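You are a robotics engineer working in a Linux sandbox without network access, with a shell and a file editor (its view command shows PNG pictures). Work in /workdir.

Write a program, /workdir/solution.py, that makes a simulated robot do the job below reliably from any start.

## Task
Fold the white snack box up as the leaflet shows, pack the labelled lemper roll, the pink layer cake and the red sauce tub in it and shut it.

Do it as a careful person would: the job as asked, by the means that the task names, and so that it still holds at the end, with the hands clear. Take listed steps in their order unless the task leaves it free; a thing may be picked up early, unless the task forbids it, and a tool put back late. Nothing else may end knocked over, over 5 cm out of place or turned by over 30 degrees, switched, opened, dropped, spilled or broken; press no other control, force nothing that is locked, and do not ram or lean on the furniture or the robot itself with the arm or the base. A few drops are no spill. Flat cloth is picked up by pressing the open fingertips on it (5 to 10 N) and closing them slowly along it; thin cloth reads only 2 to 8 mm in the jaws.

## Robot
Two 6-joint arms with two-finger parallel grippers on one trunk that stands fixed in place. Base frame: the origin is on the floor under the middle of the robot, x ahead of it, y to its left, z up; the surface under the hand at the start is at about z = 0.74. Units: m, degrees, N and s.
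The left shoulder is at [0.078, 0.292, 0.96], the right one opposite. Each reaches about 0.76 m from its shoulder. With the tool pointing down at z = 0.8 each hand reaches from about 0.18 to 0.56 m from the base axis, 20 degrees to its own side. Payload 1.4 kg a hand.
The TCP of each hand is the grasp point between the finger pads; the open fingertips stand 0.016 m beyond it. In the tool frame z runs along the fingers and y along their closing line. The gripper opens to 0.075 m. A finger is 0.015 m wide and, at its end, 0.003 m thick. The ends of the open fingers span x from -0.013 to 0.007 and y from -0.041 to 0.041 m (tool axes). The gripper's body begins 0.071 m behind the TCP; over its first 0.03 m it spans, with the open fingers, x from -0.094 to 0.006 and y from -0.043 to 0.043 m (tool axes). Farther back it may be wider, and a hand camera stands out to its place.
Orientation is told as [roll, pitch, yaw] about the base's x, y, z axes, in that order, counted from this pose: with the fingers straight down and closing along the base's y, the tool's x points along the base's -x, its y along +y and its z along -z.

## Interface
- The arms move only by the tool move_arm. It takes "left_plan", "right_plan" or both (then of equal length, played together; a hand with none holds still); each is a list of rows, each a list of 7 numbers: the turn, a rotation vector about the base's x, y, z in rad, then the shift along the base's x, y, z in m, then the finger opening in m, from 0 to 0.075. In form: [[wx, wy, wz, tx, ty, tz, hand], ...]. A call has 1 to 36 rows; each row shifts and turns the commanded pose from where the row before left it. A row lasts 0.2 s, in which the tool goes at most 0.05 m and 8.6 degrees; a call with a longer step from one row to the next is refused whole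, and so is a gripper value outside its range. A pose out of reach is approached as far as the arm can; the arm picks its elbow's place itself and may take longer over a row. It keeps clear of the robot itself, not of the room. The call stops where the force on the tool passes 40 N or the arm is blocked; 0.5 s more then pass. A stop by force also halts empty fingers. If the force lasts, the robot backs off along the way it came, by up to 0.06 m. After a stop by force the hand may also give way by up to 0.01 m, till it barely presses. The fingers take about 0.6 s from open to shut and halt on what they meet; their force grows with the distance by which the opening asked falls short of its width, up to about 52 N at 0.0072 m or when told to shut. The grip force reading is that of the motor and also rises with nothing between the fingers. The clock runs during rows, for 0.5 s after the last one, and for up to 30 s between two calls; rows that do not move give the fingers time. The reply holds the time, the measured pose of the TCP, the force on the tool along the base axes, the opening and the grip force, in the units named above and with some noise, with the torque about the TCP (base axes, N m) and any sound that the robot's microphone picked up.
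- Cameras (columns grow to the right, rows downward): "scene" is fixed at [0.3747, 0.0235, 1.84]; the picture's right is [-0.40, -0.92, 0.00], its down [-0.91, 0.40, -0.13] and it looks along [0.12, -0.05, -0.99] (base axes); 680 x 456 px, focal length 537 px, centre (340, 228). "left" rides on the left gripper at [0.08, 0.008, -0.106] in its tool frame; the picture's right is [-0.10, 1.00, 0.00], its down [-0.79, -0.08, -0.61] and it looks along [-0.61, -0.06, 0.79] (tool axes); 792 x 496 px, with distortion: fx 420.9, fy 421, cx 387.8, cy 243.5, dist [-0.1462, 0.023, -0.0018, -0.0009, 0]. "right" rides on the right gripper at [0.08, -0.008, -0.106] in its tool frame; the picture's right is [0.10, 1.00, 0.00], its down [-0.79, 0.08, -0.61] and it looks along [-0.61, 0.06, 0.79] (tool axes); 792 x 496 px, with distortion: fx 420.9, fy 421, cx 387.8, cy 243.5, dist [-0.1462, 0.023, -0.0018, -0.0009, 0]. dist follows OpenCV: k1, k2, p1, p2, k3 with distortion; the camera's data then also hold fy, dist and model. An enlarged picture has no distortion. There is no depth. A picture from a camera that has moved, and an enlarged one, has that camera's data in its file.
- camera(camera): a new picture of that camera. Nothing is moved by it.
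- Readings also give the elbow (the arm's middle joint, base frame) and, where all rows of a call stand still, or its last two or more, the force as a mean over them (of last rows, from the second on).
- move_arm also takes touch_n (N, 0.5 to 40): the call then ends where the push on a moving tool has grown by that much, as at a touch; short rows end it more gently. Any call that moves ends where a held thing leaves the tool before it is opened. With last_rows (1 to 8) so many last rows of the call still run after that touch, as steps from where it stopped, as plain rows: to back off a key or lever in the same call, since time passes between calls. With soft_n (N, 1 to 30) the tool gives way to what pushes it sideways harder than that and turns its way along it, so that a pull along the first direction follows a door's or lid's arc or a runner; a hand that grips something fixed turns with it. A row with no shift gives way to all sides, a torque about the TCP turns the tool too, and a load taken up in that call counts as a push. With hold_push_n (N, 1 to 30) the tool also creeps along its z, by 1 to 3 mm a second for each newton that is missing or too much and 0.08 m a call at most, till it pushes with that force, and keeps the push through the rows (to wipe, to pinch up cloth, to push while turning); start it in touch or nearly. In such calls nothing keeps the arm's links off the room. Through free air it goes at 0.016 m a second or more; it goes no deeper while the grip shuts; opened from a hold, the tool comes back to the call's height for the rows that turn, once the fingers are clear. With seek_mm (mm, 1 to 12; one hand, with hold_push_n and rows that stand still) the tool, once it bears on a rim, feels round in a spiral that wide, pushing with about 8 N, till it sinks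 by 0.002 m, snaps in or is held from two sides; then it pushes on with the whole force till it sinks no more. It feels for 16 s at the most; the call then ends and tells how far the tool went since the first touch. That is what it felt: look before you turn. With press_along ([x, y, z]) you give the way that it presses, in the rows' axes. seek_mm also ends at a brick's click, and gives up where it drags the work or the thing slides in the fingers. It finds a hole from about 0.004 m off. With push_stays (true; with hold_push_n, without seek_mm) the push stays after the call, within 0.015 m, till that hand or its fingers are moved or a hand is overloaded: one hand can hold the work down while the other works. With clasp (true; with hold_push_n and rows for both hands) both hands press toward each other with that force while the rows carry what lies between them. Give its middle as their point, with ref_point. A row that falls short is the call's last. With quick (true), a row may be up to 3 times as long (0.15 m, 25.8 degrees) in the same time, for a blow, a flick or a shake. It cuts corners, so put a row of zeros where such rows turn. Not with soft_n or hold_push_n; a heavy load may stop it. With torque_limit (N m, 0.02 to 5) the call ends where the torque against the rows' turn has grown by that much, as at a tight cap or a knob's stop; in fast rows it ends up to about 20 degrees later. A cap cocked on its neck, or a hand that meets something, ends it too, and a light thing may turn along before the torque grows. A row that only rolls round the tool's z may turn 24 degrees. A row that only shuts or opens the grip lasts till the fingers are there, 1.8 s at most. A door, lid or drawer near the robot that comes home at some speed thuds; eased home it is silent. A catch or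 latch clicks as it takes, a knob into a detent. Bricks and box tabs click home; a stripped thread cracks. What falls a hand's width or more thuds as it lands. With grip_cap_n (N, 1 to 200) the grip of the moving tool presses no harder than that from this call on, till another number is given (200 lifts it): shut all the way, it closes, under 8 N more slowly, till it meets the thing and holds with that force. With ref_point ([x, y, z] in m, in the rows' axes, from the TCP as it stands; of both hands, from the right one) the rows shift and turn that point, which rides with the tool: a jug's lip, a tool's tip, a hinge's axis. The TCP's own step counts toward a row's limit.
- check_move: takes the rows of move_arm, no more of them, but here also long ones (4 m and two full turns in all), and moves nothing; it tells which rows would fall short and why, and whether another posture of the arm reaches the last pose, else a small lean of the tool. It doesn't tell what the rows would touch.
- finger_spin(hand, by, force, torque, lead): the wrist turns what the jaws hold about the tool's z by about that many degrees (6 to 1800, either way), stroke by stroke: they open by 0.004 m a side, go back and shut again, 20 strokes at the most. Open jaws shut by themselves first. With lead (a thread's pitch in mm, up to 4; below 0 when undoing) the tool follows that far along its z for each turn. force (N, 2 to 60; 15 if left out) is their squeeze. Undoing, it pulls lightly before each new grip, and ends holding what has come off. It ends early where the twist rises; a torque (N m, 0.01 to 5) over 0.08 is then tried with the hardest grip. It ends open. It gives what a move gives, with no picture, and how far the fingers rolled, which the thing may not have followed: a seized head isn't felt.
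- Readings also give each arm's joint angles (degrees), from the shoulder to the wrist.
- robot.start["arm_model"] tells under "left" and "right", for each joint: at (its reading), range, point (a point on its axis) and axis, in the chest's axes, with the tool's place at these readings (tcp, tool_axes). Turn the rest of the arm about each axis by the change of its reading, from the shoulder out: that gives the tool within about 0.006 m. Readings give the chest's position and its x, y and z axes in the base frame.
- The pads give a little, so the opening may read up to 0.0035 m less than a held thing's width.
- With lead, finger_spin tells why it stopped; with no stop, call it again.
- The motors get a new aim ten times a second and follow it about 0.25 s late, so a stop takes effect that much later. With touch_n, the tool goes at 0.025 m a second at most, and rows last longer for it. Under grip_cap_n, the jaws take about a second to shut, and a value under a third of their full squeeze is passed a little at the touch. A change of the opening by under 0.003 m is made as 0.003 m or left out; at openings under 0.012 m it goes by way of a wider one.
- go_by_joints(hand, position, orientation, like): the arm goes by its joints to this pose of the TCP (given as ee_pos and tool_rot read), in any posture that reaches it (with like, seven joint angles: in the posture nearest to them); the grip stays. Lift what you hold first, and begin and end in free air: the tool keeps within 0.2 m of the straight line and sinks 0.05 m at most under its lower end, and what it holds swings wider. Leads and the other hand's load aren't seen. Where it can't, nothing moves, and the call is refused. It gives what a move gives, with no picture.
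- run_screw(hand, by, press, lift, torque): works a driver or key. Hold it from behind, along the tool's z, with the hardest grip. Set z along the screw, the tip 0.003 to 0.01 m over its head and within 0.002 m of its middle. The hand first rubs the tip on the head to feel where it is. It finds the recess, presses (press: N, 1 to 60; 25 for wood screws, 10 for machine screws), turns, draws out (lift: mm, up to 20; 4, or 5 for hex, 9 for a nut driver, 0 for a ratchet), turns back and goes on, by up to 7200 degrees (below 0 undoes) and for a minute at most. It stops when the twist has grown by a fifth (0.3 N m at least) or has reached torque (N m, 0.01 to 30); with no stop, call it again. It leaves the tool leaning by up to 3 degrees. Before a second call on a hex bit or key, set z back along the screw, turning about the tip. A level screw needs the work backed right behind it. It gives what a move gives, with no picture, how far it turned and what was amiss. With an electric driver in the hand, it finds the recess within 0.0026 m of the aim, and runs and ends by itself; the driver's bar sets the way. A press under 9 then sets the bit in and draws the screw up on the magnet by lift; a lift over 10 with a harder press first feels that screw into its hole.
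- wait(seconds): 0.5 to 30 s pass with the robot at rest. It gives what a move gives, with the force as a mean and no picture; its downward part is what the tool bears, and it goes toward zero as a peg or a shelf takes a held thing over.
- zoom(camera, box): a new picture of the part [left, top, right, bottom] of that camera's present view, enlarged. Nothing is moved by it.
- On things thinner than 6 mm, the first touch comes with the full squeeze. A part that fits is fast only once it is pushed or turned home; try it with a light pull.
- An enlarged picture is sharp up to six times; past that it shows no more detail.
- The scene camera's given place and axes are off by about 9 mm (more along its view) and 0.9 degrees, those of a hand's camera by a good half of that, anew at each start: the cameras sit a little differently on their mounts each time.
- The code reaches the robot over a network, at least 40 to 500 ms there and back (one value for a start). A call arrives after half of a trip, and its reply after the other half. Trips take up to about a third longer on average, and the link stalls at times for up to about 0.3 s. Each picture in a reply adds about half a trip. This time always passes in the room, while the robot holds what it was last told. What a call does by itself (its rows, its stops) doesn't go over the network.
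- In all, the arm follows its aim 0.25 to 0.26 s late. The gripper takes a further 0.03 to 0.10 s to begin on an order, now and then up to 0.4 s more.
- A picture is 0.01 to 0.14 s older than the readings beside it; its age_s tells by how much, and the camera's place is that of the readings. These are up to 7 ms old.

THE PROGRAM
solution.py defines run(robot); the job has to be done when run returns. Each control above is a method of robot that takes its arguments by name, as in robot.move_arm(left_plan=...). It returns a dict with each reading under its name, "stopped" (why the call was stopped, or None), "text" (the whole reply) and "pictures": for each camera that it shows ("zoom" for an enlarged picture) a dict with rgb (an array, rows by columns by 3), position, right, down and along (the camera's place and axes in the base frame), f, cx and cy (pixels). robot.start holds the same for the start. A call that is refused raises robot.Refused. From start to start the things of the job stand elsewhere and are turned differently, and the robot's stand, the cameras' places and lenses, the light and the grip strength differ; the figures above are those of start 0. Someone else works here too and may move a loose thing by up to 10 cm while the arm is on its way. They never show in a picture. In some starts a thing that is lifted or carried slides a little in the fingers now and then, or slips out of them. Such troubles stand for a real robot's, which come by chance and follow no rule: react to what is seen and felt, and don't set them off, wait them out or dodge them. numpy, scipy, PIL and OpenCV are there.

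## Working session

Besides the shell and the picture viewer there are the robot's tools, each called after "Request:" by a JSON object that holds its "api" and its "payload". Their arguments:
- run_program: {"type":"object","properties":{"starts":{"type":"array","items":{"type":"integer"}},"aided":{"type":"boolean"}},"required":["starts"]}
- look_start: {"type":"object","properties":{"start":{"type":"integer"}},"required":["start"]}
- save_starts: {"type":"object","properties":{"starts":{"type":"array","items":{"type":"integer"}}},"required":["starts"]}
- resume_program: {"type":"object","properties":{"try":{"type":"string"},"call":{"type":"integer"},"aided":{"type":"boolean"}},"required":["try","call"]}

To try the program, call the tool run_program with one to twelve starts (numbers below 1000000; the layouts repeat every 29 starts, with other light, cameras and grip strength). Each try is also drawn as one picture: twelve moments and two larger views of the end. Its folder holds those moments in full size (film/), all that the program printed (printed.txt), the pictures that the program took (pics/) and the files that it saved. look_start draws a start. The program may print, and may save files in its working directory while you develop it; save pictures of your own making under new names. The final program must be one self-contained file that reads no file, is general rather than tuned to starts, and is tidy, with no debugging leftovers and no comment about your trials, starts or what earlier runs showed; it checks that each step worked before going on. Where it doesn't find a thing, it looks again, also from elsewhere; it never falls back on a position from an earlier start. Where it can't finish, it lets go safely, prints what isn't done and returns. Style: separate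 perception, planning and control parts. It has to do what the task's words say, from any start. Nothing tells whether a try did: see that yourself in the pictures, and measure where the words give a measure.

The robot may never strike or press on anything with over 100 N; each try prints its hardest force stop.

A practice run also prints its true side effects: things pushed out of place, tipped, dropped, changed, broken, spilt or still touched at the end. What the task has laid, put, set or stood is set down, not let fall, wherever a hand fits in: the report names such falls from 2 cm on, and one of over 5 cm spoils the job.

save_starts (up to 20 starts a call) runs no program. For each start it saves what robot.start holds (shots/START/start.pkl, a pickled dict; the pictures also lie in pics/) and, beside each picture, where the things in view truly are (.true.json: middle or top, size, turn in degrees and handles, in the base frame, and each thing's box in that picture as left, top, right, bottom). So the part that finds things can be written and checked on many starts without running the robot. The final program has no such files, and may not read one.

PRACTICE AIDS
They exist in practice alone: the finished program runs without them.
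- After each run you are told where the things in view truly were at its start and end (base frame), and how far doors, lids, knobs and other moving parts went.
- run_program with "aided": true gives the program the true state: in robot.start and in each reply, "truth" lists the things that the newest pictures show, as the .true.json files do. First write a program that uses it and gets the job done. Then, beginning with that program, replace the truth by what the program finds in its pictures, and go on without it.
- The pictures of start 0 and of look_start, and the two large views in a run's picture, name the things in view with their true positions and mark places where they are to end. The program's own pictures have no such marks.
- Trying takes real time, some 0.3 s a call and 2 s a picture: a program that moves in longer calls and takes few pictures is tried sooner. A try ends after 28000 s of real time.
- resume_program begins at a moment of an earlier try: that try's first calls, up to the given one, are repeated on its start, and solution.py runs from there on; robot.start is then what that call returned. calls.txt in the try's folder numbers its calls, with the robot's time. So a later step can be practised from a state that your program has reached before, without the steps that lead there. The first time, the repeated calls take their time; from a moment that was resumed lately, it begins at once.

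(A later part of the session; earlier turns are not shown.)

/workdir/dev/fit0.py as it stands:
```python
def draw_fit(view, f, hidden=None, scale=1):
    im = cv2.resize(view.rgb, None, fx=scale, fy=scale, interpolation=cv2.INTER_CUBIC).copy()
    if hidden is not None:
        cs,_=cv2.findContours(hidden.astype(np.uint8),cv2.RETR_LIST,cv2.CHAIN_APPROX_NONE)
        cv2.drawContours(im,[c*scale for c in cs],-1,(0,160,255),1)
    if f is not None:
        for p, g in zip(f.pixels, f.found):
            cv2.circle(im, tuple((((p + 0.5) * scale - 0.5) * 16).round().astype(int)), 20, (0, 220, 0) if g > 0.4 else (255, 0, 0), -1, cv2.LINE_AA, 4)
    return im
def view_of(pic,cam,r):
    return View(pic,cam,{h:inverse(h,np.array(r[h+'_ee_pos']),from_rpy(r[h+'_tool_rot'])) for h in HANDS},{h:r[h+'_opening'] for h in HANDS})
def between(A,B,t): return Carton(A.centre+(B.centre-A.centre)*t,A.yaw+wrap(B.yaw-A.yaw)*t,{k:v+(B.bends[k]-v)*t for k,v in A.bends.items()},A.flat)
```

```bash
cd /workdir && sed -n 1,330p src/d_plan.py
```

```text
# ----------------------------------------------------------------------------
# Planning: poses, reach and clearance
# ----------------------------------------------------------------------------
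class Setback(Exception):
    """A step that didn't go as planned; it may be tried again."""


OPEN = 0.075
HAND_AT = {-1: 'left', 1: 'right'}
TIP = vec(-1.5, 0, 16) * MM
PLATE = vec(12, 0, -66) * MM


class Aim:
    """A pose for a hand: the tool point `offset` lies at `point` and pushes with `force` and `moment`."""

    def __init__(self, point, axes, opening, offset=TIP, force=0 * Z, moment=0 * Z):
        self.point, self.axes, self.opening = point, axes, opening
        self.offset, self.force, self.moment = offset, force, moment

    def but(self, **changes):
        return Aim(**{**vars(self), **changes})

    def shifted(self, shift):
        return self.but(point=self.point + shift)

    def turned(self, centre, axis, degrees):
        R = turn(axis, degrees)
        return self.but(point=centre + R @ (self.point - centre), axes=R @ self.axes)

    def relaxed(self):
        return self.but(force=0 * Z, moment=0 * Z)

    def withdrawn(self, distance):
        return self.relaxed().shifted(-distance * self.axes[:, 2])

    def towards(self, other, share):
        mixed = {k: v + share * (vars(other)[k] - v) for k, v in vars(self).items()}
        return Aim(**{**mixed, 'axes': exp_rot(share * log_rot(other.axes @ self.axes.T)) @ self.axes})

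    def joints(self, hand):
        return inverse(hand, self.point - self.axes @ self.offset, self.axes)

    def torques(self, hand, q):
        return jacobian(hand, q).T @ np.r_[self.force, self.moment + np.cross(self.axes @ self.offset, self.force)]

    def command(self, hand, q):
        """The joint angles to ask for, so that the soft joints stand at q and give the force."""
        if not (self.force.any() or self.moment.any()):
            return q
        return q + self.torques(hand, q) * (1 / JOINT_STIFFNESS + JOINT_GIVE)


def aim_of(hand, q, opening):
    p, R = forward(hand, q)
    return Aim(p + R @ TIP, R, opening)


def pad(opening, side):
    """The end of one finger's pad in the tool frame; side is the sign of that finger's y."""
    return TIP + Y * side * opening / 2


def pointing(heading, lean):
    """The direction that is `lean` degrees from straight down toward a level heading."""
    return unit(heading) * sind(lean) - Z * cosd(lean)


def reach_margin(hand, aims):
    """The least joint margin over some aims and over the commands that their forces take."""
    margins = []
    for aim in aims:
        q = aim.joints(hand)
        margins += [joint_margin(q)] + ([] if q is None else [joint_margin(aim.command(hand, q))])
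    return min(margins)


def trunk_margin(hand, q, opening):
    """How far the hand and wrist stay ahead of the space that the robot keeps for its own trunk."""
    corners = np.vstack(robot_pieces(hand, q, opening)[:-2])
    return np.min(corners[corners[:, 2] < 1.03, 0], initial=1.0) - 0.18


def feasible(hand, aims, obstacles=None, clearance=0.004):
    if reach_margin(hand, aims) < 5:
        return False
    poses = [(aim, aim.joints(hand)) for aim in aims]
    return (all(trunk_margin(hand, aim.command(hand, q), aim.opening) > 0 for aim, q in poses) and
            (obstacles is None or all(room(hand, q, aim.opening, obstacles, clearance) >= clearance for aim, q in poses)))


def panel_samples(panel, spacing=9.0):
    rim = [a + (b - a) * t for a, b in zip(panel.hull, np.roll(panel.hull, -1, 0))
           for t in np.arange(0, 1, min(1, spacing / 2 / np.linalg.norm(b - a)))]
    low, high = panel.hull.min(0), panel.hull.max(0)
    grid = [(x, y) for x in np.arange(low[0], high[0], 2 * spacing) for y in np.arange(low[1], high[1], 2 * spacing)
            if cv2.pointPolygonTest(panel.hull.astype(np.float32), (x, y), False) > 0]
    flat = np.array(rim + grid)
    return np.column_stack([flat, np.full(len(flat), HALF_CARD)]) * MM


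PANEL_SAMPLES = {name: panel_samples(panel) for name, panel in PANELS.items()}


def carton_points(carton, without=()):
    return np.vstack([PANEL_SAMPLES[n] @ R.T + t for n, (R, t) in carton.frames().items() if n not in without])


def gap(pieces, points, beyond=0.06):
    """How near convex pieces come to points; anything farther than `beyond` counts as that far."""
    least = beyond
    for corners in pieces:
        near = points[((points > corners.min(0) - least) & (points < corners.max(0) + least)).all(1)]
        if len(near):
            planes = ConvexHull(corners).equations
            least = min(least, (near @ planes[:, :3].T + planes[:, 3]).max(1).min())
    return least


def rest_aim(hand):
    return Aim(vec(0.27, 0.40 * SIDE[hand], 0.93), TOOL_DOWN, OPEN)


def room(hand, q, opening, obstacles, beyond=0.06):
    """How far an arm stays from the table and from some points."""
    pieces = robot_pieces(hand, q, opening)
    return min(gap(pieces, obstacles, beyond), np.vstack(pieces)[:, 2].min() - TABLE)


def outward(hand, point):
    return unit(level(point - SHOULDER[hand]))


def plan_travel(hand, start, goal, obstacles, wanted=0.02):
    """The aims of a way through free air: the first one that keeps clear, else the clearest."""
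    def raised(aim, height):
        options = [aim.shifted(height * Z - back * outward(hand, aim.point))
                   for back in (0, 0.04, 0.08, 0.12)]
        return [a for a in options if reach_margin(hand, [a]) > 3][:1]

    def clearance(way):
        joints = [aim.joints(hand) for aim in [start] + way]
        opening = max(start.opening, goal.opening)
        ends = [room(hand, q, opening, obstacles) for q in (joints[0], joints[-1])]
        least = wanted
        for a, b in zip(joints, joints[1:]):
            for share in np.linspace(0, 1, 2 + int(abs(b - a).max() / 0.12))[1:]:
                q = a + (b - a) * share
                allowed = [end + 0.03 * abs(q - e).max() - 0.003 for end, e in zip(ends, (joints[0], joints[-1]))]
                least = min(least, room(hand, q, opening, obstacles) + wanted - min(wanted, *allowed))
        return least

    start, goal = start.relaxed(), goal.relaxed()
    if reach_margin(hand, [start, goal]) < 0:
        raise Setback('a pose is out of reach of the %s hand' % hand)
    ways = [[]] + [raised(start, a) * (a > 0) + middle + raised(goal, b) * (b > 0)
                   for middle in ([], [rest_aim(hand)])
                   for a, b in ((0, 0.06), (0.06, 0), (0.06, 0.06), (0, 0.14), (0.14, 0), (0.14, 0.14), (0.24, 0.24))]
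    best = (-np.inf, [])
    for way in ways:
        best = max(best, (clearance(way + [goal]), way + [goal]), key=lambda pair: pair[0])
        if best[0] >= wanted:
            break
    return best[1]


def plan_survey(hand, carton):
    """Poses from which a hand's camera sees the flat blank, as unlike each other as may be."""
    s = SIDE[hand]
    middle = vec(np.clip(carton.centre[0], 0.40, 0.46), s * np.clip(s * carton.centre[1], -0.08, 0.2), TABLE)
    aims = [Aim(middle + vec(dx, dy * s, z), tool_frame(pointing(heading, lean), x=turn(Z, roll * s) @ -X), OPEN)
            for dx, dy, z, heading, lean, roll in ((-0.07, 0.04, 0.12, X, 0, 0), (-0.02, 0.10, 0.09, -s * Y, 20, -60),
                                                   (-0.02, 0.02, 0.07, X, 25, 20), (-0.04, -0.02, 0.08, -s * Y, 15, -10),
                                                   (0.0, 0.12, 0.10, -s * Y, 5, -100))]
    return [aim for aim in aims if feasible(hand, [aim])]


# ----------------------------------------------------------------------------
# Planning: strokes that fold the card
# ----------------------------------------------------------------------------
class Bench:
    """The places at which the box is worked on. On side 1 the flat blank has its lid to the robot's right;
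    side -1 is the mirror image. `setback` brings the unfolded box nearer to the robot."""

    def __init__(self, side, setback):
        self.side = side
        self.flat = self.place(0.45 - setback, 0.0, 180)
        self.tipped = self.place(0.47 - min(setback, 0.025), 0.15, 148).lying_on('back')
        self.level = self.place(0.44 - min(setback, 0.055), 0.03, 160)
        self.turned = self.place(0.44 - min(setback, 0.02), 0.05, 243)
        self.square = self.place(0.43, 0.0, 270)

    def place(self, x, y, yaw):
        return Carton((x, y * self.side), 90 + self.side * (yaw - 90))


def back_wall_hold(carton, side):
    """The open fingertips keep the back wall flat on the table."""
    heading = turn(Z, 7 * side) @ -carton.axes[:, 1]
    return Aim(carton.at(30 * side, 88, 3), tool_frame(pointing(heading, 20), x=heading), OPEN, force=-20 * Z)


def plan_raising(carton, side, squeeze):
    """The end of one pad bears on the front wall's cut edge and raises the base by friction."""
    push, opening = carton.axes[:, 1], 0.03
    axes = tool_frame(pointing(push, 15), x=side * carton.axes[:, 0])
    aims = []
    for t in (0, 7, 14, 22, 30, 38, 46, 54, 62):
        tipped = carton.lying_on('back').bent({'back': t})
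        force = vec(0, np.interp(t, (30, 60), (squeeze, squeeze - 2)), np.interp(t, (0, 14, 30, 60), (0, 2.2, 2.3, 1.9)))
        aims.append(Aim(tipped.on('front', 35 * side, -126, 0), axes, opening, front_pad(carton, axes, opening),
                        tipped.frames()['base'][0] @ force))
    return aims


def front_grip(carton, side, y=-74, opening=0.0, tilt=0.0):
    """The hand that raised the base has the front wall, beside the notch."""
    return pinch(carton, 'front', -40 * side, y, 25 * side, side, opening, tilt)


def plan_leading(side, start, end, count, press, pivot=61.5):
    """The hand on the front wall leads the box from one state to another and presses its line y = pivot on the table."""
    aims = []
    for share in np.linspace(0, 1, count + 1)[1:]:
        carton = start.towards(end, share)
        aim = front_grip(carton, side)
        aims.append(aim.but(force=-press * Z, moment=np.cross(carton.at(0, pivot) - aim.point, -press * Z)))
    return aims


def plan_overfolding(carton, bench):
    """The base is slid aside and laid far over toward the lid, for a wall springs back by almost half."""
    start, end = bench.tipped.bent({'back': 60}), bench.tipped.bent({'back': 148})
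    return plan_leading(bench.side, carton.bent({'back': 45}), start, 3, 1) + plan_leading(bench.side, start, end, 6, 5)


def plan_front_wall(bench):
    """The base comes down on the table again, and the front wall is bent past upright."""
    side, level = bench.side, bench.level.lying_on('back').bent({'back': 45})
    halfway = bench.tipped.towards(level, 0.45).bent({'back': 85})
    return (plan_leading(side, bench.tipped.bent({'back': 148}), halfway, 3, 0.5) + plan_leading(side, halfway, level, 2, 0)
            + plan_leading(side, bench.level, bench.level.bent({'front': 45}), 1, 4, 40)
            + plan_leading(side, bench.level.bent({'front': 45}), bench.level.bent({'front': 118}), 4, 3, 40))


def plan_turning(bench):
    upright = {'front': 90}
    return (plan_leading(bench.side, bench.level.bent({'front': 118}), bench.level.bent(upright), 2, 2, 0)
            + plan_leading(bench.side, bench.level.bent(upright), bench.turned.bent(upright), 6, 0.5, -61.5))


def corner_hold(carton, side):
    """A hand has the front wall near the end whose ear is still flat."""
    return pinch(carton, 'front', side * 65, -72, side * 30, side)


def plan_squaring(carton, bench):
    end = bench.square.bent({'front': 90})
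    return [corner_hold(carton.towards(end, share), bench.side).but(force=-press * Z)
            for share, press in ((0.33, 0.5), (0.66, 0.5), (1, 0.5), (1, 8))]


def plan_counter(hold, aims, grip_of_table=0.15):
    """The holding hand's aims: it takes that part of the other hand's level force which the table doesn't."""
    out = []
    for aim in aims:
        size = np.linalg.norm(level(aim.force)) + 1e-9
        out.append(hold.but(force=hold.force - level(aim.force) * max(1 + grip_of_table * hold.force[2] / size, 0)))
    return out


def pinch(carton, name, x, y, slant, camera, opening=0.0, tilt=0.0):
    """Fingertips on a panel's point (x, y), pointing at its crease, slanted in its plane and tilted out of it."""
    R, panel = carton.frames()[name][0], PANELS[name]
    side = X if panel.away[1] else Y
    along = R @ turn(panel.axis, tilt) @ (-panel.away * cosd(slant) - side * sind(slant))
    return Aim(carton.on(name, x, y), tool_frame(along, x=camera * (R @ side)), opening)


def wall_hold(carton, side, x=52):
    """The hand of one side has the front wall near that end, clear of the folded ear."""
    return pinch(carton, 'front', side * x, -94, side * 37, side)


def leaning(carton, side, inward, forward, roll=0.0):
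    """Tool axes for a hand that comes from one side and from the front; unrolled, its camera is at the front."""
    along = carton.axes @ vec(-side * np.tan(np.radians(inward)), np.tan(np.radians(forward)), -1)
    return tool_frame(along, x=carton.axes @ vec(side * sind(roll), -cosd(roll), 0))


FINGER_RIBS = np.vstack([np.linspace(FINGER[0][i], FINGER[0][j], 38) for i, j in ((0, 4), (2, 5), (1, 6), (3, 7))]) * MM


def touch(carton, name, x, y, axes, force, opening=0.0, offset=TIP):
    """The finger that `offset` is on, or both, lie against a panel's outer face, the tip over its point (x, y), and push."""
    R, t = carton.frames()[name]
    aim = Aim(carton.on(name, x, y, 0), axes, opening, offset, force * R[:, 2])
    ribs = np.vstack([(FINGER_RIBS + Y * opening / 2) * vec(1, s, 1) for s in (1, -1) if s * offset[1] >= 0])
    ribs = ((ribs - offset) @ axes.T + aim.point - t) @ R / MM
    hull = PANELS[name].hull.astype(np.float32)
    depth = max([0] + [z for u, v, z in ribs if cv2.pointPolygonTest(hull, (float(u), float(v)), False) >= 0])
    return aim.shifted(-depth * MM * R[:, 2])


def front_pad(carton, axes, opening):
    return pad(opening, -np.sign(axes[:, 1] @ carton.axes[:, 1]))


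def with_run_out(aims, before, after, back):
    """A stroke with a way in, a second's rest at its end and a way out."""
    end = aims[-1].relaxed()
    return [aims[0].relaxed().shifted(before)] + aims + aims[-1:] * 5 + [end, end.shifted(after), end.shifted(after).withdrawn(back)]


def plan_front_ear(carton, side):
    """An ear springs back by almost half, so it is pushed round till it lies on its wall."""
    ear, back = ('front ear', side), carton.axes[:, 1]
    aims = [touch(carton.bent({ear: t}), ear, side * 127, -89.5, leaning(carton, side, 30, 15), 3.3)
            for t in (0, 30, 60, 90, 120, 150, 174)]
    return with_run_out(aims, -0.012 * back, 0.01 * back, 0.08)


def plan_back_ear(carton, side):
    """The back wall is not held: it follows the finger forward and then backward."""
    ear, back = ('back ear', side), carton.axes[:, 1]
    stations = ((0, carton.bends['back'], 46, 28), (20, 85, 46, 30), (55, 88, 44, 34), (90, 85, 40, 40),
                (120, 78, 37, 40), (145, 70, 34, 41), (170, 62, 32, 42))
    aims = [touch(carton.bent({ear: t, 'back': wall}), ear, side * 133, 83.5, leaning(carton, side, inward, forward, -21), 2.8)
```

```bash
cd /workdir && sed -n 331,620p src/d_plan.py
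```

```text
            for t, wall, inward, forward in stations]
    return with_run_out(aims, 0.008 * back, -0.01 * back, 0.08)


def plan_righting(carton, side):
    """A push from behind on the lid's wing sets the back wall upright."""
    aims = [touch(carton.bent({'back': t}), ('wing', side), side * 122, 178, leaning(carton, side, 55, 22, -20), force)
            for t, force in ((38, 0), (55, 0.4), (70, 0.7), (82, 1.0), (92, 1.5))]
    out = side * carton.axes[:, 0]
    return [aims[0].shifted(0.05 * out)] + aims + [aims[3].relaxed()] + [aims[2].relaxed().shifted(d * out) for d in (0.02, 0.05)]


def plan_side_wall(carton, side):
    """The leading finger, hooked under the free edge, raises the outer wall and lays the inner wall over level."""
    stations = ((14, 0, 48, 8, 48, 0, 1.0, 0.8), (25, 0, 47, 10, 45, 0, 1.9, 1.2), (42, 0, 43, 15, 42, 0, 1.9, 0.6),
                (65, 0, 35, 22, 42, 0, 1.9, 0), (90, 0, 22, 28, 44, 0, 2.5, 0), (90, 30, 12, 31, 46, 0, 4.5, 0),
                (90, 60, 5, 31, 44, 0.036, 4.5, -0.5), (90, 88, 0, 31, 40, 0.072, 4.5, -1.2))
    aims, inner = [], ('inner', side)
    for outer, rim, inward, forward, reach, opening, push, drag in stations:
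        bent, axes = carton.bent({('outer', side): outer, ('rim', side): rim, inner: 0}), leaning(carton, side, inward, forward)
        leading = pad(opening, -side * np.sign(axes[:, 1] @ carton.axes[:, 0]))
        aim = touch(bent, inner, side * (170 + reach), 5, axes, push, opening, leading)
        aims.append(aim.but(force=aim.force - drag * side * bent.frames()[inner][0][:, 0]))
    return aims


def plan_tuck(carton, side):
    """One finger takes the inner wall down while the other keeps the outer wall upright."""
    inward = -side * carton.axes[:, 0]
    stations = ((84, 5, 55, 31, 0.072, 4, 1.2), (75, 12, 45, 35, 0.056, 4, 1.2), (75, 22, 34, 40, 0.052, 2.5, 1.2),
                (75, 36, 25, 44, 0.05, 1.5, 1.2), (86, 38, 25, 44, 0.028, 0.5, 1.2), (93, 38, 25, 44, 0.016, 0, 0.8))
    return [Aim(carton.at(side * x, y, z), leaning(carton, side, 0, lean), opening, force=push * inward - press * Z)
            for x, y, z, lean, opening, press, push in stations]


def side_hold(carton, side, opening, press):
    """The fingers are astride a side wall and the plate between them bears on its top."""
    return Aim(carton.at(side * 95, -29, 68), leaning(carton, side, 0, 44), opening, PLATE, -press * Z)


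def plan_bracing(hold, aims):
    """The holding hand's aims: it takes most of the other hand's level force."""
    forces = [-0.8 * level(aim.force) for aim in aims]
    return [hold.but(force=hold.force + f, moment=hold.moment + np.cross(level(aim.point - hold.point), f))
            for aim, f in zip(aims, forces)]


def plan_flap(carton, side):
    """The pinched flap is turned by a couple that leaves the lid's own crease unloaded; then the upper finger goes on."""
    aims, crease, couple = [], carton.on('lid', side * 45, 246), 0.28
    force = -couple / 0.1195 * carton.normal('lid')
    for t in (22, 40, 58, 76):
        aim = pinch(carton.bent({'flap': t}), 'flap', side * 45, 291, side * 45, side)
        aims.append(aim.but(force=force, moment=couple * carton.axes[:, 0] + np.cross(crease - aim.point, force)))
    for t, opening, back, down in ((76, 0.0, 1.3, 6.0), (78, 0.012, 1.3, 6.2), (86, 0.05, 1.4, 6.4), (100, 0.05, 2.2, 6.2),
                                   (112, 0.05, 3.0, 5.6)):
        upper = pad(opening, np.sign(aim.axes[2, 1]))
        aims.append(Aim(carton.bent({'flap': t, 'lid': 6}).on('flap', side * 45, 291, 0), aim.axes, opening, upper,
                        carton.axes @ vec(0, back, -down)))
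    return aims


def plan_wing(carton, side):
    """The front finger takes the wing round, low down, where that hardly bends the lid; then wing and lid are squeezed."""
    wing, axes = ('wing', side), leaning(carton, side, 52, 0, -90)
    aims = [touch(carton.bent({wing: t}), wing, side * 124, 171, axes, 4.8, opening, front_pad(carton, axes, opening))
            for t, opening in ((0, 0.064), (30, 0.064), (60, 0.064), (90, 0.064), (115, 0.06), (138, 0.04))]
    leave = [aims[5].relaxed(), aims[4].relaxed(), aims[3].withdrawn(0.01), aims[3].withdrawn(0.06)]
    shut = Aim(carton.on('lid', side * 52, 171, 3), axes, 0.0)
    return [aims[0].relaxed().shifted(0.012 * carton.axes[:, 1])] + aims + [shut] * 8 + leave


FORK = 0.037


def plan_fork_entry(carton, side):
    """The front fingertip takes the flap down while the other comes to lie behind the lid."""
    axes, aims = leaning(carton, side, 45, 0, 90), []
    for t, opening, back, down in ((carton.bends['flap'], 0.06, -0.2, 0.5), (92, 0.054, 0.2, 2.4), (112, 0.044, 1.2, 3.6)):
        corner = front_pad(carton, axes, opening) + 6.5 * MM * X
        aims.append(Aim(carton.bent({'flap': t}).on('flap', side * 25, 286, 0), axes, opening, corner, carton.axes @ vec(0, back, -down)))
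    return [aims[0].relaxed().shifted(0.02 * Z + 0.005 * carton.axes[:, 1])] + aims + [lid_fork(carton, side, carton.bends['lid'])]


def lid_fork(carton, side, angle):
    """The fingertips are astride the flap's crease, and press so steeply that the table's friction holds the box."""
    bent = carton.bent({'lid': angle, 'flap': np.interp(angle, (20, 62), (127, 117))})
    axes = leaning(carton, side, np.interp(angle, (10, 60), (45, 32)), np.interp(angle, (5, 60), (0, 22)), 90)
    across = -np.sign(axes[:, 1] @ carton.axes[:, 1]) * axes[:, 1] * FORK / 2
    faces = np.array([bent.normal('lid'), bent.normal('flap'), carton.axes[:, 0]])
    touched = [bent.on('lid', 0, 246, 0) + across, bent.on('flap', 0, 246, 0) - across, carton.at(side * 25, 0)]
    middle = np.linalg.solve(faces, (faces * touched).sum(1))
    push = carton.axes @ pointing(-Y, np.interp(angle, (0, 12, 65), (0, 10, 4)))
    lever = np.cross(middle - bent.on('lid', 0, 126.5), push) @ carton.axes[:, 0]
    force = np.interp(angle - carton.bends['lid'], (0, 12), (4.0, 0.28 / max(lever, 0.05)))
    return Aim(middle, axes, FORK, vec(5, 0, 16) * MM, force * push)


def plan_shutting(carton, side, start):
    """The front finger lets the flap go and passes over the front wall; the rear one presses the lid home."""
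    aims = []
    for t, forward, opening, press in ((start + 3, 6, 0.05, 3.0), (max(start + 6, 82), 2, 0.064, 3.5), (91, 2, 0.064, 8)):
        axes = leaning(carton, side, 32, forward, 90)
        rear = (front_pad(carton, axes, opening) + 6.5 * MM * X) * vec(1, -1, 1)
        aims.append(Aim(carton.bent({'lid': t}).on('lid', side * 25, 210, 0), axes, opening, rear, -press * Z))
    return aims


# ----------------------------------------------------------------------------
# Planning: sliding the flat blank
# ----------------------------------------------------------------------------
SLIDE_SPOTS = [(sx * x, y) for sx in (1, -1) for x, y in ((60, -102), (60, -35), (60, 35), (60, 95), (62, 152), (62, 218), (45, 275),
                                                          (130, -35), (130, 35), (205, -30), (205, 30), (114, 195))]


def plan_slide_way(carton, goal, tabletop):
    """The places through which the blank goes to its goal, clear of what stands behind it."""
    count = int(max(abs(wrap(goal.yaw - carton.yaw)) / 8, np.linalg.norm(goal.centre - carton.centre) / 0.03)) + 1
    way = [carton.towards(goal, k / count) for k in range(1, count + 1)]
    return [carton] + [Carton(c.centre - tabletop.overrun(c) * X, c.yaw) for c in way]


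def pressing_aims(hand, way, spot):
    """Shut fingertips press on a spot of the blank and pull it along against the table's friction."""
    points, aims = [carton.at(*spot, 3) for carton in way], []
    for before, point in zip(points[:1] + points, points):
        out = outward(hand, point)
        lean = np.interp((point - SHOULDER[hand]) @ out, (0.25, 0.42, 0.62), (-12, 0, 35))
        pull = (point - before) / max(np.linalg.norm(point - before), 0.005)
        aims.append(Aim(point, tool_frame(pointing(out, lean), x=-out), 0.0, force=1.3 * pull - 6 * Z))
    return aims


def plan_slide(way, tabletop):
    """Both hands' aims for the longest stroke along the way; they must be far apart to turn the blank."""
    options = {hand: [] for hand in HANDS}
    for hand in HANDS:
        for spot in SLIDE_SPOTS:
            aims = pressing_aims(hand, way, spot)
            good = [tabletop.inset(a.point) > 0.02 and feasible(hand, [a, a.withdrawn(0.03)]) for a in aims]
            options[hand].append(aims[:(good + [False]).index(False)])
    pairs = []
    for left in options['left']:
        for right in options['right']:
            spans = [a.point - b.point for a, b in zip(left, right)]
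            count = ([np.linalg.norm(span) > 0.2 and span[1] > 0.14 for span in spans] + [False]).index(False)
            if count > 1:
                pairs.append((count, min(min(span[1] for span in spans[:count]), 0.3), left[:count], right[:count]))
    for _, _, left, right in sorted(pairs, key=lambda pair: pair[:2], reverse=True):
        if all(gap(robot_pieces('left', a.joints('left'), 0), piece_points(robot_pieces('right', b.joints('right'), 0))) > 0.04
               for a, b in zip(left, right)):
            return {'left': left, 'right': right}
    raise Setback('the hands cannot both get at the blank')


def swept_points(carton, bench, tabletop):
    """Where the box and the hands will come near the table while it is brought to the bench and folded."""
    walls = {'front': 90, 'back': 60}
    legs = ((bench.flat.lying_on('back').bent({'back': 45}), bench.tipped.bent({'back': 60})),
            (bench.tipped.bent({'back': 60}), bench.tipped.bent({'back': 138})),
            (bench.level.bent(walls), bench.turned.bent(walls)), (bench.turned.bent(walls), bench.square.bent(walls)))
    states = plan_slide_way(carton, bench.flat, tabletop) + [a.towards(b, t) for a, b in legs for t in np.linspace(0, 1, 7)]
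    points = [carton_points(state) for state in states]
    for side, hand in HAND_AT.items():
        under = plan_side_wall(bench.square.bent(walls), side)[0]
        for aim in plan_back_ear(bench.square.bent(walls), side)[:3] + [under, under.shifted(-0.035 * side * Y)]:
            points.append(piece_points(robot_pieces(hand, aim.joints(hand), aim.opening)[:8]))
    points = np.vstack(points)
    return points[points[:, 2] < TABLE + 0.042]


# ----------------------------------------------------------------------------
# Planning: moving the snacks
# ----------------------------------------------------------------------------
GRASP = vec(-2, 0, 8) * MM
HOVER = 0.065
# Ways into the box that leave room for the hand: x, y, the hand's heading from the box's y, its lean and its tilt.
SLOTS = {'lemper roll': ((-50, 3, 4, 27, 6), (-48, 4, 10, 28, 0), (-48, -2, 10, 22, 0)),
         'layer cake': ((1, 4, 8, 30, 0), (1, 0, 8, 24, 0), (1, 8, 8, 35, 0)),
         'sauce tub': ((48, 4, 100, 7, -13), (49, 6, -19, 31, -3))}


class Grip:
    """How a hand has a snack: its heading from the snack's length, its lean that way and its tilt across it."""

    def __init__(self, hand, heading, lean, tilt=0.0):
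        self.hand, self.heading, self.lean, self.tilt = hand, heading, lean, tilt

    def width(self, snack):
        return snack.size[int(not snack.round and abs(sind(self.heading)) > 0.75)]

    def aim(self, snack, spare):
        """The aim on a snack, with the fingers `spare` wider than it."""
        ahead = turn(Z, snack.yaw + self.heading) @ Y
        axes = turn(ahead, self.tilt) @ tool_frame(pointing(ahead, self.lean), x=-ahead)
        height = 0.0165 + 0.02 * abs(sind(self.tilt))
        return Aim(snack.foot + height * Z, axes, float(np.clip(self.width(snack) + spare, 0, OPEN)), GRASP)

    def approach(self, snack):
        aim = self.aim(snack, 0.036)
        return [aim.withdrawn(d) for d in (HOVER, HOVER / 2, 0)]

    def carry(self, stations):
        """Aims through places of the snack; the wrist turns the way that its range allows."""
        def roll(snack):
            return wrap(snack.yaw + self.heading + 90 - bearing(snack.foot - SHOULDER[self.hand]))

        aims = []
        for a, b in zip(stations, stations[1:]):
            count = 1 + int(max(np.linalg.norm(b.foot - a.foot) / 0.045, abs(roll(b) - roll(a)) / 25))
            for share in np.linspace(0, 1, count + 1)[1:]:
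                foot = a.foot + share * (b.foot - a.foot)
                yaw = roll(a) + share * (roll(b) - roll(a)) + bearing(foot - SHOULDER[self.hand]) - 90 - self.heading
                aims.append((a.at(foot, yaw), self.aim(a.at(foot, yaw), 0)))
        return aims

    def can_carry(self, stations, obstacles):
        carried = self.carry(stations)
        return (feasible(self.hand, [aim for _, aim in carried], obstacles, 0.002) and
                all(gap([snack.placed(snack.body)], obstacles, 0.004) >= 0.004 for snack, _ in carried[:-1]))


def lifted(snack, height):
    return snack.at(vec(*snack.foot[:2], TABLE + height), snack.yaw)


def hands_for(snack):
    return sorted(HANDS, key=lambda hand: np.linalg.norm(snack.foot - SHOULDER[hand]))


def packing_grips(snack, obstacles):
    """The grips on a snack that will also fit into the box, each with its slot."""
    for hand in hands_for(snack):
        for slot in SLOTS[snack.name]:
            handy = bearing(outward(hand, snack.foot)) - 90 - snack.yaw
            for heading in ([handy + d for d in (0, 30, -30, 60, -60, 90, -90)] if snack.round else (0, 180)):
                grip = Grip(hand, heading, *slot[3:])
                if feasible(hand, grip.approach(snack), obstacles):
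                    yield grip, slot[:3]


def plan_packing(snack, carton, obstacles):
    """A grip and the snack's stations: low to the box, up, over its wall and down into the snack's slot."""
    for grip, (x, y, heading) in packing_grips(snack, obstacles):
        yaw = carton.yaw + heading - grip.heading
        end = [snack.at(carton.at(x, y - 20, 80), yaw), snack.at(carton.at(x, y - 8, 40), yaw), snack.at(carton.at(x, y, 3), yaw)]
        for beside in (snack.at(carton.at(-165 * SIDE[grip.hand], -25), yaw), snack):
            for height in (0.015, 0.048):
                stations = [snack, lifted(snack, height), lifted(beside, height), lifted(beside, 0.08)] + end
                if grip.can_carry(stations, obstacles):
                    return grip, stations
    return None


def any_grips(snack, obstacles):
    """All grips that reach a snack, the squarest first."""
    headings = ([(h, 0) for h in range(0, 360, 30)] if snack.round else
                [(h + d, abs(d) / 15 + 3 * (h % 180 > 0)) for h in (0, 90, 180, 270) for d in (0, 15, -15, 30, -30)])
    grips = [(cost + abs(tilt) / 15 + abs(lean - 15) / 25 + rank, Grip(hand, heading, lean, tilt))
             for rank, hand in enumerate(hands_for(snack)) for heading, cost in headings
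             for lean in (-30, -15, 0, 15, 28, 38, 46) for tilt in (0, 12, -12)]
    return (grip for _, grip in sorted(grips, key=lambda pair: pair[0]) if feasible(grip.hand, grip.approach(snack), obstacles))


def crowding(feet, swept, others):
    """How far places fall short of leaving room for the work and for fingers between the snacks."""
    short = np.maximum(0.05 - cKDTree(swept[:, :2]).query(feet[..., :2])[0], 0)
    return short + sum(np.maximum(0.095 - np.linalg.norm(feet - other.foot, axis=-1), 0) for other in others)


def plan_parking(snack, others, swept, tabletop, obstacles):
    """A grip and the stations that bring a snack to a free place, turned so that it can be packed from there."""
    feet = MAP_POINTS[::4, ::4].reshape(-1, 3)
    known = tabletop.bare[tabletop.cells(feet)] | (np.linalg.norm(feet - snack.foot, axis=1) < 0.06)
    feet = feet[known & (tabletop.inset(feet) > 0.04) & (cKDTree(obstacles).query(feet)[0] > 0.045)]
    for grip in islice(any_grips(snack, obstacles), 12):
        out = np.linalg.norm(level(feet - SHOULDER[grip.hand]), axis=1)
        cost = (20 * crowding(feet, swept, others) + 0.3 * np.linalg.norm(feet - snack.foot, axis=1) + 2 * np.maximum(abs(out - 0.42) - 0.12, 0)
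                + 3 * np.maximum(0.07 - tabletop.inset(feet), 0) + 99 * (out > 0.61))
        for foot in feet[np.argsort(cost)[:40]]:
            for twist in (0, 30, -30, 60, -60):
                yaw = bearing(foot - SHOULDER[grip.hand]) + twist * SIDE[grip.hand] - 90
                for parked in (snack.at(foot, yaw + flip) for flip in ([-grip.heading] if snack.round else (0, 180))):
                    if feasible(grip.hand, grip.approach(parked), obstacles) and next(packing_grips(parked, obstacles), None):
                        for height in (0.012, 0.045):
                            stations = [snack, lifted(snack, height), lifted(parked, height), parked]
                            if grip.can_carry(stations, obstacles):
                                return grip, stations
    return None
```

```bash
cd /workdir && cat src/e_*.py src/f_*.py src/g_*.py dev/H.py
```

```text
# ----------------------------------------------------------------------------
# Control
# ----------------------------------------------------------------------------
class Stopped(Setback):
    """The robot ended a move early."""


class Arms:
    """Moves the soft arms: a force is made by commanding a pose beyond the one that the hand is to have."""

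    def __init__(self, robot, estimate):
        self.robot, self.estimate, self.reading = robot, estimate, robot.start
        self.command, self.aim, self.clicks = {}, {}, 0
        for hand in HANDS:
            self.anchor(hand, self.reading[hand + '_opening'])

    def joints(self, hand):
        return inverse(hand, np.array(self.reading[hand + '_ee_pos']), from_rpy(self.reading[hand + '_tool_rot']))

    def opening(self, hand):
        return self.reading[hand + '_opening']

    def anchor(self, hand, opening):
        """Takes the pose of a hand that touches nothing as its command."""
        q = self.joints(hand)
        self.command[hand] = q
        self.aim[hand] = aim_of(hand, q + self.estimate.joint_error(hand, q), opening)

    def spring_torques(self, hand):
        return JOINT_STIFFNESS * (self.command[hand] - self.joints(hand))

    def actual(self, hand):
        """The present aim with the place, axes and force that the hand truly has."""
        q, aim, torques = self.joints(hand), self.aim[hand], self.spring_torques(hand)
        p, R, joints, axes = arm_links(hand, q + self.estimate.joint_error(hand, q) - JOINT_GIVE * torques)
        point = p + R @ aim.offset
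        trust = vec(1, 1, 1, 4, 4, 4)
        force = np.linalg.lstsq(np.cross(axes, point - joints) * trust[:, None], torques * trust, rcond=None)[0]
        return aim.but(point=point, axes=R, force=force)

    def command_for(self, hand, aim):
        q = aim.joints(hand)
        if q is not None:
            q = aim.command(hand, q) - self.estimate.joint_error(hand, q)
        if joint_margin(q) < 0:
            raise Setback('a pose is out of reach of the %s hand' % hand)
        return q

    def follow(self, paths, pace=0.012, **options):
        """Leads hands through their lists of aims in step, by at most `pace` metres of command a row."""
        count = max(len(path) for path in paths.values())
        stations = {hand: [self.aim[hand]] + path + path[-1:] * (count - len(path)) for hand, path in paths.items()}
        steps = {hand: [] for hand in paths}
        for i in range(count):
            ends = {hand: (steps[hand][-1][1] if steps[hand] else self.command[hand],
                           self.command_for(hand, stations[hand][i + 1])) for hand in paths}
            rows = max(self.rows_between(hand, *ends[hand], pace) for hand in paths)
            for hand in paths:
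                a, b = stations[hand][i:i + 2]
                slack = ends[hand][0] - self.command_for(hand, a)
                for share in np.linspace(0, 1, rows + 1)[1:]:
                    aim = a.towards(b, share)
                    steps[hand].append((aim, self.command_for(hand, aim) + slack * (1 - share)))
        self.play(steps, **options)

    def swing(self, paths, pace=0.04):
        """Takes hands through their lists of aims in free air, straight by the joints."""
        count = max(len(path) for path in paths.values())
        steps = {hand: [(self.aim[hand], self.command[hand])] for hand in paths}
        for i in range(count):
            aims = {hand: path[min(i, len(path) - 1)] for hand, path in paths.items()}
            ends = {hand: (steps[hand][-1][1], self.command_for(hand, aims[hand])) for hand in paths}
            rows = max(self.rows_between(hand, *ends[hand], pace) for hand in paths)
            for hand, (a, b) in ends.items():
                steps[hand] += [(aims[hand], a + (b - a) * share) for share in np.linspace(0, 1, rows + 1)[1:]]
        self.play({hand: way[1:] for hand, way in steps.items()})

    @staticmethod
    def rows_between(hand, a, b, pace):
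        poses = [forward(hand, a + (b - a) * share) for share in np.linspace(0, 1, 7)]
        shift = max(np.linalg.norm(v[0] - u[0]) for u, v in zip(poses, poses[1:]))
        twist = max(np.linalg.norm(log_rot(v[1] @ u[1].T)) for u, v in zip(poses, poses[1:]))
        return int(np.ceil(6 * max(shift / pace, np.degrees(twist) / min(7.0, 500 * pace), 0.01)))

    def play(self, steps, holding=False, **options):
        """Sends lists of (aim, commanded joints) to the robot, a row each. Unless `holding`, card may leave the fingers."""
        done, lapses = 0, 0
        while done < max(map(len, steps.values())):
            plans = {}
            for hand, way in steps.items():
                way = way[done:done + 36]
                poses = [forward(hand, q) for q in [self.command[hand]] + [q for _, q in way]]
                plans[hand + '_plan'] = [[float(v) for v in (*log_rot(b[1] @ a[1].T), *(b[0] - a[0]), aim.opening)]
                                         for a, b, (aim, _) in zip(poses, poses[1:], way)]
                self.aim[hand], self.command[hand] = way[-1]
            self.reading = self.robot.move_arm(**plans, **options)
            self.clicks += self.reading['text'].count('click')
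            stop = self.reading['stopped']
            if stop:
                self.command.update({hand: self.joints(hand) for hand in steps})
                if holding or 'left the tool' not in stop or lapses > 5:
                    raise Stopped(stop)
                row = done + int(re.search(r'row (\d+)', stop).group(1)) - 1
                steps, done, lapses = self.rejoined(steps, row), 0, lapses + 1
            elif 'out of reach' in self.reading['text']:
                raise Setback('a pose was out of reach')
            else:
                done += 36

    def rejoined(self, steps, row):
        """The steps from a row on, after rows that lead there from the present commands."""
        count = max(self.rows_between(hand, self.command[hand], way[row][1], 0.02) for hand, way in steps.items())
        return {hand: [(way[row][0], self.command[hand] + (way[row][1] - self.command[hand]) * k / count)
                       for k in range(1, count)] + way[row:] for hand, way in steps.items()}

    def settle(self, hand):
        """Takes out the error that the joints' friction leaves in free air."""
        error = self.command_for(hand, self.aim[hand]) - self.joints(hand)
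        self.play({hand: [(self.aim[hand], self.command[hand] + 0.8 * error)]})


# ----------------------------------------------------------------------------
# Looking
# ----------------------------------------------------------------------------
NEAR_SEARCH = WIDE_SEARCH[1:]


class Eyes:
    """Takes pictures and feeds them to the estimate."""

    def __init__(self, robot, arms):
        self.robot, self.arms, self.estimate = robot, arms, arms.estimate
        self.scene = self.wrap(robot.start['pictures']['scene'], 'scene')

    def wrap(self, picture, camera):
        view = View(picture, camera, {h: self.arms.joints(h) for h in HANDS}, {h: self.arms.opening(h) for h in HANDS})
        self.estimate.aim_view(view)
        return view

    def view(self, camera):
        return self.wrap(self.robot.camera(camera=camera)['pictures'][camera], camera)

    def close_up(self, points):
        """An enlarged picture from the scene camera that takes in the points."""
        self.estimate.aim_view(self.scene)
        pixels, size = self.scene.project(points)[0], self.scene.size
        half = size * np.clip(((np.ptp(pixels, axis=0) + 24) / size).max(), 0.17, 1.0) / 2
        middle = np.clip((pixels.min(0) + pixels.max(0)) / 2, half, size - half)
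        box = [int(v) for v in (*(middle - half), *(middle + half))]
        return self.wrap(self.robot.zoom(camera='scene', box=box)['pictures']['zoom'], 'scene')

    def refine(self, view, search=NEAR_SEARCH, least=0.55):
        fit = self.estimate.fit_carton(view, self.estimate.robot_cover(view), self.estimate.x, search)
        if fit and fit.score > least:
            self.estimate.accept(fit)
            return fit
        return None

    def measure_bend(self, view, crease, low, high):
        """Finds a crease's angle within a range; None where the view doesn't show it."""
        angles = np.arange(low, high + 0.1, 1.0)
        evidence = self.estimate.scan_bend(view, self.estimate.robot_cover(view), crease, angles)
        if evidence.max() < 2:
            return None
        self.estimate.expect_bend(crease, angles[evidence.argmax()], 3)
        self.refine(view, least=0.45)
        return self.estimate.carton().bends[crease]


# ----------------------------------------------------------------------------
# The job
# ----------------------------------------------------------------------------
class Job:
    def __init__(self, robot):
        self.robot, self.estimate = robot, Estimate()
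        self.arms = Arms(robot, self.estimate)
        self.eyes = Eyes(robot, self.arms)

    @property
    def carton(self):
        return self.estimate.carton()

    def travel(self, hand, goal):
        arms, other = self.arms, OTHER[hand]
        obstacles = np.vstack([carton_points(self.carton),
                               piece_points(robot_pieces(other, arms.joints(other), arms.opening(other)))])
        arms.swing({hand: plan_travel(hand, arms.aim[hand], goal, obstacles)})

    def wait(self, seconds):
        self.arms.reading = self.robot.wait(seconds=seconds)

    def hold_down(self, hand, hold, back=0.03):
        self.travel(hand, hold.withdrawn(back))
        self.arms.follow({hand: [hold.relaxed(), hold]})

    def let_up(self, hand, back=0.03):
        aim = self.arms.aim[hand]
        self.arms.follow({hand: [aim.relaxed(), aim.withdrawn(back)]}, pace=0.02)

    def stroke(self, hand, aims, hold, pace=0.012):
        self.arms.follow({hand: aims, OTHER[hand]: plan_counter(hold, aims)}, pace=pace)

    def feel_for_edge(self, hand, edge, push):
        """Sets the fingertip down beside an edge that lies on the table and slides it up against it."""
        self.arms.follow({hand: [edge.shifted(-0.006 * push).but(force=-2.5 * Z), edge.but(force=5 * push - 2.3 * Z)]},
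                         pace=0.007)

    def note(self, text):
        pass

    def take(self, hand, grip, opening, back, force=25):
        """Comes in along the fingers and shuts them on card."""
        self.travel(hand, grip.but(opening=opening).withdrawn(back))
        self.arms.follow({hand: [grip.relaxed().but(opening=opening)]}, pace=0.02)
        self.arms.follow({hand: [grip.relaxed(), grip]}, grip_cap_n=force)

    def let_go(self, hand, opening, back):
        aim = self.arms.aim[hand].relaxed()
        self.arms.follow({hand: [aim] + [aim.but(opening=opening)] * 3 + [aim.but(opening=opening).withdrawn(back)]}, pace=0.02)

    def work(self, hand, aims, **options):
        """One hand goes through its aims while the other holds the box against it."""
        holder = OTHER[hand]
        hold = self.arms.aim[holder]
        self.arms.follow({hand: aims + aims[-1:], holder: plan_bracing(hold, aims) + [hold]}, **options)

    def fold_ear(self, ear, side):
        hand, carton = HAND_AT[side], self.carton
        if ear == 'front ear':
            aims = plan_front_ear(carton, side)
            self.travel(hand, aims[0].withdrawn(0.06))
        else:
            aims = plan_back_ear(carton, side)
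            self.travel(hand, aims[0].shifted(0.05 * side * carton.axes[:, 0] + 0.01 * Z))
            self.estimate.expect_bend('back', 57, 5)
        self.work(hand, aims)
        self.estimate.expect_bend((ear, side), 93, 5)
        self.note(ear)

    def right_back_wall(self, side):
        hand, aims = HAND_AT[side], plan_righting(self.carton, side)
        self.travel(hand, aims[0])
        self.arms.follow({hand: aims[1:]}, pace=0.015)
        self.estimate.expect_bend('back', 80, 3)
        return self.eyes.measure_bend(self.eyes.close_up(carton_points(self.carton)), 'back', 60, 95) or 80

    def roll_side_wall(self, side, pivot):
        """The holder tips the box about a line `pivot` mm to its side, so that a finger gets under the free edge."""
        hand, holder, arms, carton = HAND_AT[side], HAND_AT[-side], self.arms, self.carton
        aims, hold, out = plan_side_wall(carton, side), arms.aim[holder], side * carton.axes[:, 0]
        under = aims[0].relaxed()
        self.travel(hand, under.shifted(0.035 * out + 0.01 * Z))
        arms.follow({holder: [hold.relaxed(), hold.relaxed().turned(carton.at(-pivot * side, 0), carton.axes[:, 1], -6 * side)]})
        self.note('tilted')
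        arms.follow({hand: [under.shifted(0.03 * out), under]})
        arms.follow({hand: aims[:1], holder: [hold.relaxed(), hold]})
        self.work(hand, aims[1:])
        self.note('laid over')
        arms.follow({hand: plan_tuck(carton, side)})
        self.note('tucked')
        heard = arms.clicks
        for force in (25, 35, 50):
            arms.follow({hand: [arms.aim[hand].relaxed().but(opening=0.0)] * 3}, grip_cap_n=force)
            if arms.opening(hand) < 0.0115:
                break
        self.note('shut %d' % force)
        arms.follow({hand: [side_hold(carton, side, 0.0, 0)]}, grip_cap_n=25)
        for attempt in range(4):
            arms.follow({hand: [side_hold(carton, side, 0.0, 16)] * 3})
            self.note('squeeze')
            arms.follow({hand: [side_hold(carton, side, 0.013, press) for press in (16, 28, 28)]})
            self.note('press')
            if arms.clicks >= heard + 2:
                break
        arms.follow({hand: [side_hold(carton, side, 0.013, 8), side_hold(carton, side, 0.0, 8)]}, grip_cap_n=20)
        for crease in ('outer', 'rim', 'inner', 'front ear', 'back ear'):
            self.estimate.expect_bend((crease, side), 90, 1)
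        for wall in ('front', 'back'):
            self.estimate.expect_bend(wall, 88, 2)
        return arms.clicks - heard

    def fold_flap(self, side):
        hand, aims = HAND_AT[side], plan_flap(self.carton, side)
        self.take(hand, aims[0].relaxed(), 0.06, 0.04, 35)
        self.work(hand, aims[:4])
        self.note('flap turned')
        self.work(hand, aims[4:7])
        self.note('opened')
        self.work(hand, aims[7:])
        self.note('flap pushed')
        self.work(hand, [aims[-3].relaxed(), aims[-3].relaxed().shifted(0.012 * Z).withdrawn(0.06)])
        self.estimate.expect_bend('flap', 64, 5)
        self.note('flap')

    def fold_wing(self, side):
        hand, aims = HAND_AT[side], plan_wing(self.carton, side)
        self.travel(hand, aims[0].withdrawn(0.04))
        self.work(hand, aims[:7])
        self.note('wing pushed')
        self.work(hand, aims[7:-4], grip_cap_n=20)
        self.wait(1.5)
        self.note('wing squeezed')
        self.work(hand, aims[-4:])
        self.estimate.expect_bend(('wing', side), 100, 5)
        self.note('wing')

    def shut_lid(self, side):
        hand, arms, carton = HAND_AT[side], self.arms, self.carton
        aims = plan_fork_entry(carton, side)
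        self.travel(hand, aims[0])
        self.work(hand, aims[1:])
        self.note('astride')
        self.let_go(OTHER[hand], 0.02, 0.11)
        self.note('alone')
        for angle in (6, 14, 26, 40, 54):
            arms.follow({hand: [lid_fork(carton, side, angle)]})
            self.note('lid %d' % angle)
        for _ in range(6):
            now = arms.actual(hand)
            spare = (now.point[2] - abs(now.axes[2, 1]) * FORK / 2 - TABLE) / MM - 77
            if spare < 3:
                break
            angle += np.clip(spare / 2, 2, 8)
            arms.follow({hand: [lid_fork(carton, side, angle)]})
            self.note('lid %d' % angle)
        aims = plan_shutting(carton, side, 70)
        for aim in aims:
            arms.follow({hand: [aim]})
            self.note('shutting')
        self.wait(7)
        arms.follow({hand: [aims[-1].relaxed(), aims[-1].relaxed().shifted(0.08 * Z)]})
"""harness for experiments on the simulator"""
import pickle,sys,time
from core import *
import core
from PIL import Image
np.set_printoptions(precision=1,suppress=True,linewidth=200)
exec(open('/workdir/dev/fit0.py').read())
SHORT={'front wall':'front','back wall':'back','lid':'lid','tuck flap':'flap'}
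for w,s in (('right',1),('left',-1)):
    for a,b in (('front ear',)*2,('back ear',)*2,('outer wall','outer'),('wall top','rim'),('inner wall','inner'),('lid wing','wing')): SHORT[w+' '+a]=(b,s)
def tag(k): return k if isinstance(k,str) else ''.join(w[0] for w in k[0].split())+'+-'[k[1]<0]
class Spy:
    def __init__(s,robot,n=0,start=None,true=None,box=None):
        s.r=robot; s.n=n; s.start=robot.start if start is None else start; s.true=true or {}; s.box=box; s.things={}; s.Refused=robot.Refused; s.log=[]; s.take(robot.start)
    def take(s,r):
        s.seen=set()
        for t in r.get('truth',()):
            if 'now' in t: s.true[SHORT[t['name'][16:]]]=t['now']; s.seen.add(SHORT[t['name'][16:]])
            elif t['name']=='white snack box': s.box=t
            else: s.things[t['name']]=t
    def __getattr__(s,name):
        def call(**k):
            s.n+=1; r=getattr(s.r,name)(**k); s.take(r)
            if 'left_ee_pos' in r:
                s.time=r['time_s']
                for l in r['text'].split('\n'):
                    if not l.startswith(('left_','right_','chest','time','left joints','right joints')): print('  NOTE',s.n,l[:200])
            return r
        return call
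    def angles(s,*keys): return ' '.join('%s=%.1f%s'%(tag(k),s.true[k],'' if k in s.seen else '?') for k in (keys or CREASES) if k in s.true and (keys or abs(s.true[k])>0.7))
    def place(s): return 'box %s yaw %s tilt %s'%((np.array(s.box['centre'])*1e3).round().astype(int),s.box['yaw'],s.box['tilt']) if s.box else ''
class Lab:
    def __init__(s,robot,mark=None):
        if mark:
            m=pickle.load(open(f'/workdir/marks/{mark}.pkl','rb')); s.spy=Spy(robot,m['n'],m['start'],m['true'],m['box']); s.E=m['E']; vars(s.E).setdefault('flat','base'); s.extra=m['extra']
            s.J=Job(s.spy); s.A=s.J.arms; s.I=s.J.eyes; s.J.estimate=s.A.estimate=s.I.estimate=s.E; vars(s.A).update(m['A']); vars(s.J).update(m.get('J',{}))
        else:
            s.spy=Spy(robot); s.J=Job(s.spy); s.E=s.J.estimate; s.A=s.J.arms; s.I=s.J.eyes; s.extra={}
        s.k=0; s.keys=(); s.last={}; s.J.note=s.note
    def mark(s,name):
        pickle.dump(dict(n=s.spy.n,start=s.spy.start,true=s.spy.true,box=s.spy.box,E=s.E,extra=s.extra,J={k:v for k,v in vars(s.J).items() if k not in('robot','estimate','arms','eyes','note')},A={k:v for k,v in vars(s.A).items() if k not in('robot','estimate')}),open(f'/workdir/marks/{name}.pkl','wb')); print('MARK',name,s.spy.n)
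    def show(s,text='',*keys,hands=HANDS):
        C=s.E.carton(); out=''
        for h in hands:
            a=s.A.actual(h); out+=' %s %s F%s'%(h[0],C.local(a.point),a.force@C.axes)
        print('#%d %s%s | %s'%(s.spy.n,text,out,s.spy.angles(*keys)))
    def note(s,text):
        ch=[k for k in CREASES if k in s.spy.true and abs(s.spy.true[k]-s.last.get(k,0))>0.6]; s.last.update({k:s.spy.true[k] for k in ch}); C=s.E.carton(); out=''
        for h in HANDS:
            a=s.A.actual(h); p=C.local(a.point)
            if np.abs(p).max()<260: out+=' %s(%d,%d,%d)F(%.0f,%.0f,%.0f)o%.0f'%(h[0],*p.round(),*(a.force@C.axes),s.A.opening(h)*1e3)
        b=s.spy.box; e='' if not b else ' box d(%.0f,%.0f,%.0f)%s'%(*C.local(np.array(b['centre']))[:2],wrap(b['yaw']-C.yaw),' tilt%d'%b['tilt'] if b['tilt'] else '')
        print('#%d %s%s%s | %s'%(s.spy.n,text,out,e,s.spy.angles(*ch) if ch else ''))
    def cheat(s,spread=0.7):
        for k,v in s.spy.true.items(): s.E.expect_bend(k,v,spread)
    def keep(s,view,fit=None):
        s.k+=1; Image.fromarray(draw_fit(view,fit,s.E.robot_cover(view))).save('fit%02d.png'%s.k)
    def report(s):
        C=s.E.carton(); print('   est',(C.centre[:2]*1e3),round(C.yaw,1),s.spy.place(),'|',' '.join('%s=%.1f'%(tag(k),v) for k,v in C.bends.items() if abs(v)>0.7))
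    def expect(s,C):
        s.E.flat=C.flat; s.E.expect_place(C.centre,C.yaw,0.01,2)
        for k,v in C.bends.items(): s.E.expect_bend(k,v,2)
        return C
    def sync(s,C=None):
        """true bends, place by the camera"""
        s.I.view('scene'); s.cheat(); 
        if s.spy.box: s.E.expect_place(np.array(s.spy.box['centre']),s.spy.box['yaw'],0.01,2)
        v=s.I.close_up(carton_points(s.E.carton())); s.cheat(); f=s.I.refine(v,least=0.3); s.keep(v,f); print('   fit',f and round(f.score,2),end=''); s.report(); return s.E.carton()

def frame(C,head,lean,roll):
    d=lambda a:C.axes@vec(cosd(a),sind(a),0)
    z=pointing(d(head),lean); R=turn(np.cross(-Z,z)/max(np.linalg.norm(np.cross(-Z,z)),1e-9),lean)
    return tool_frame(z,x=R@d(roll))
```

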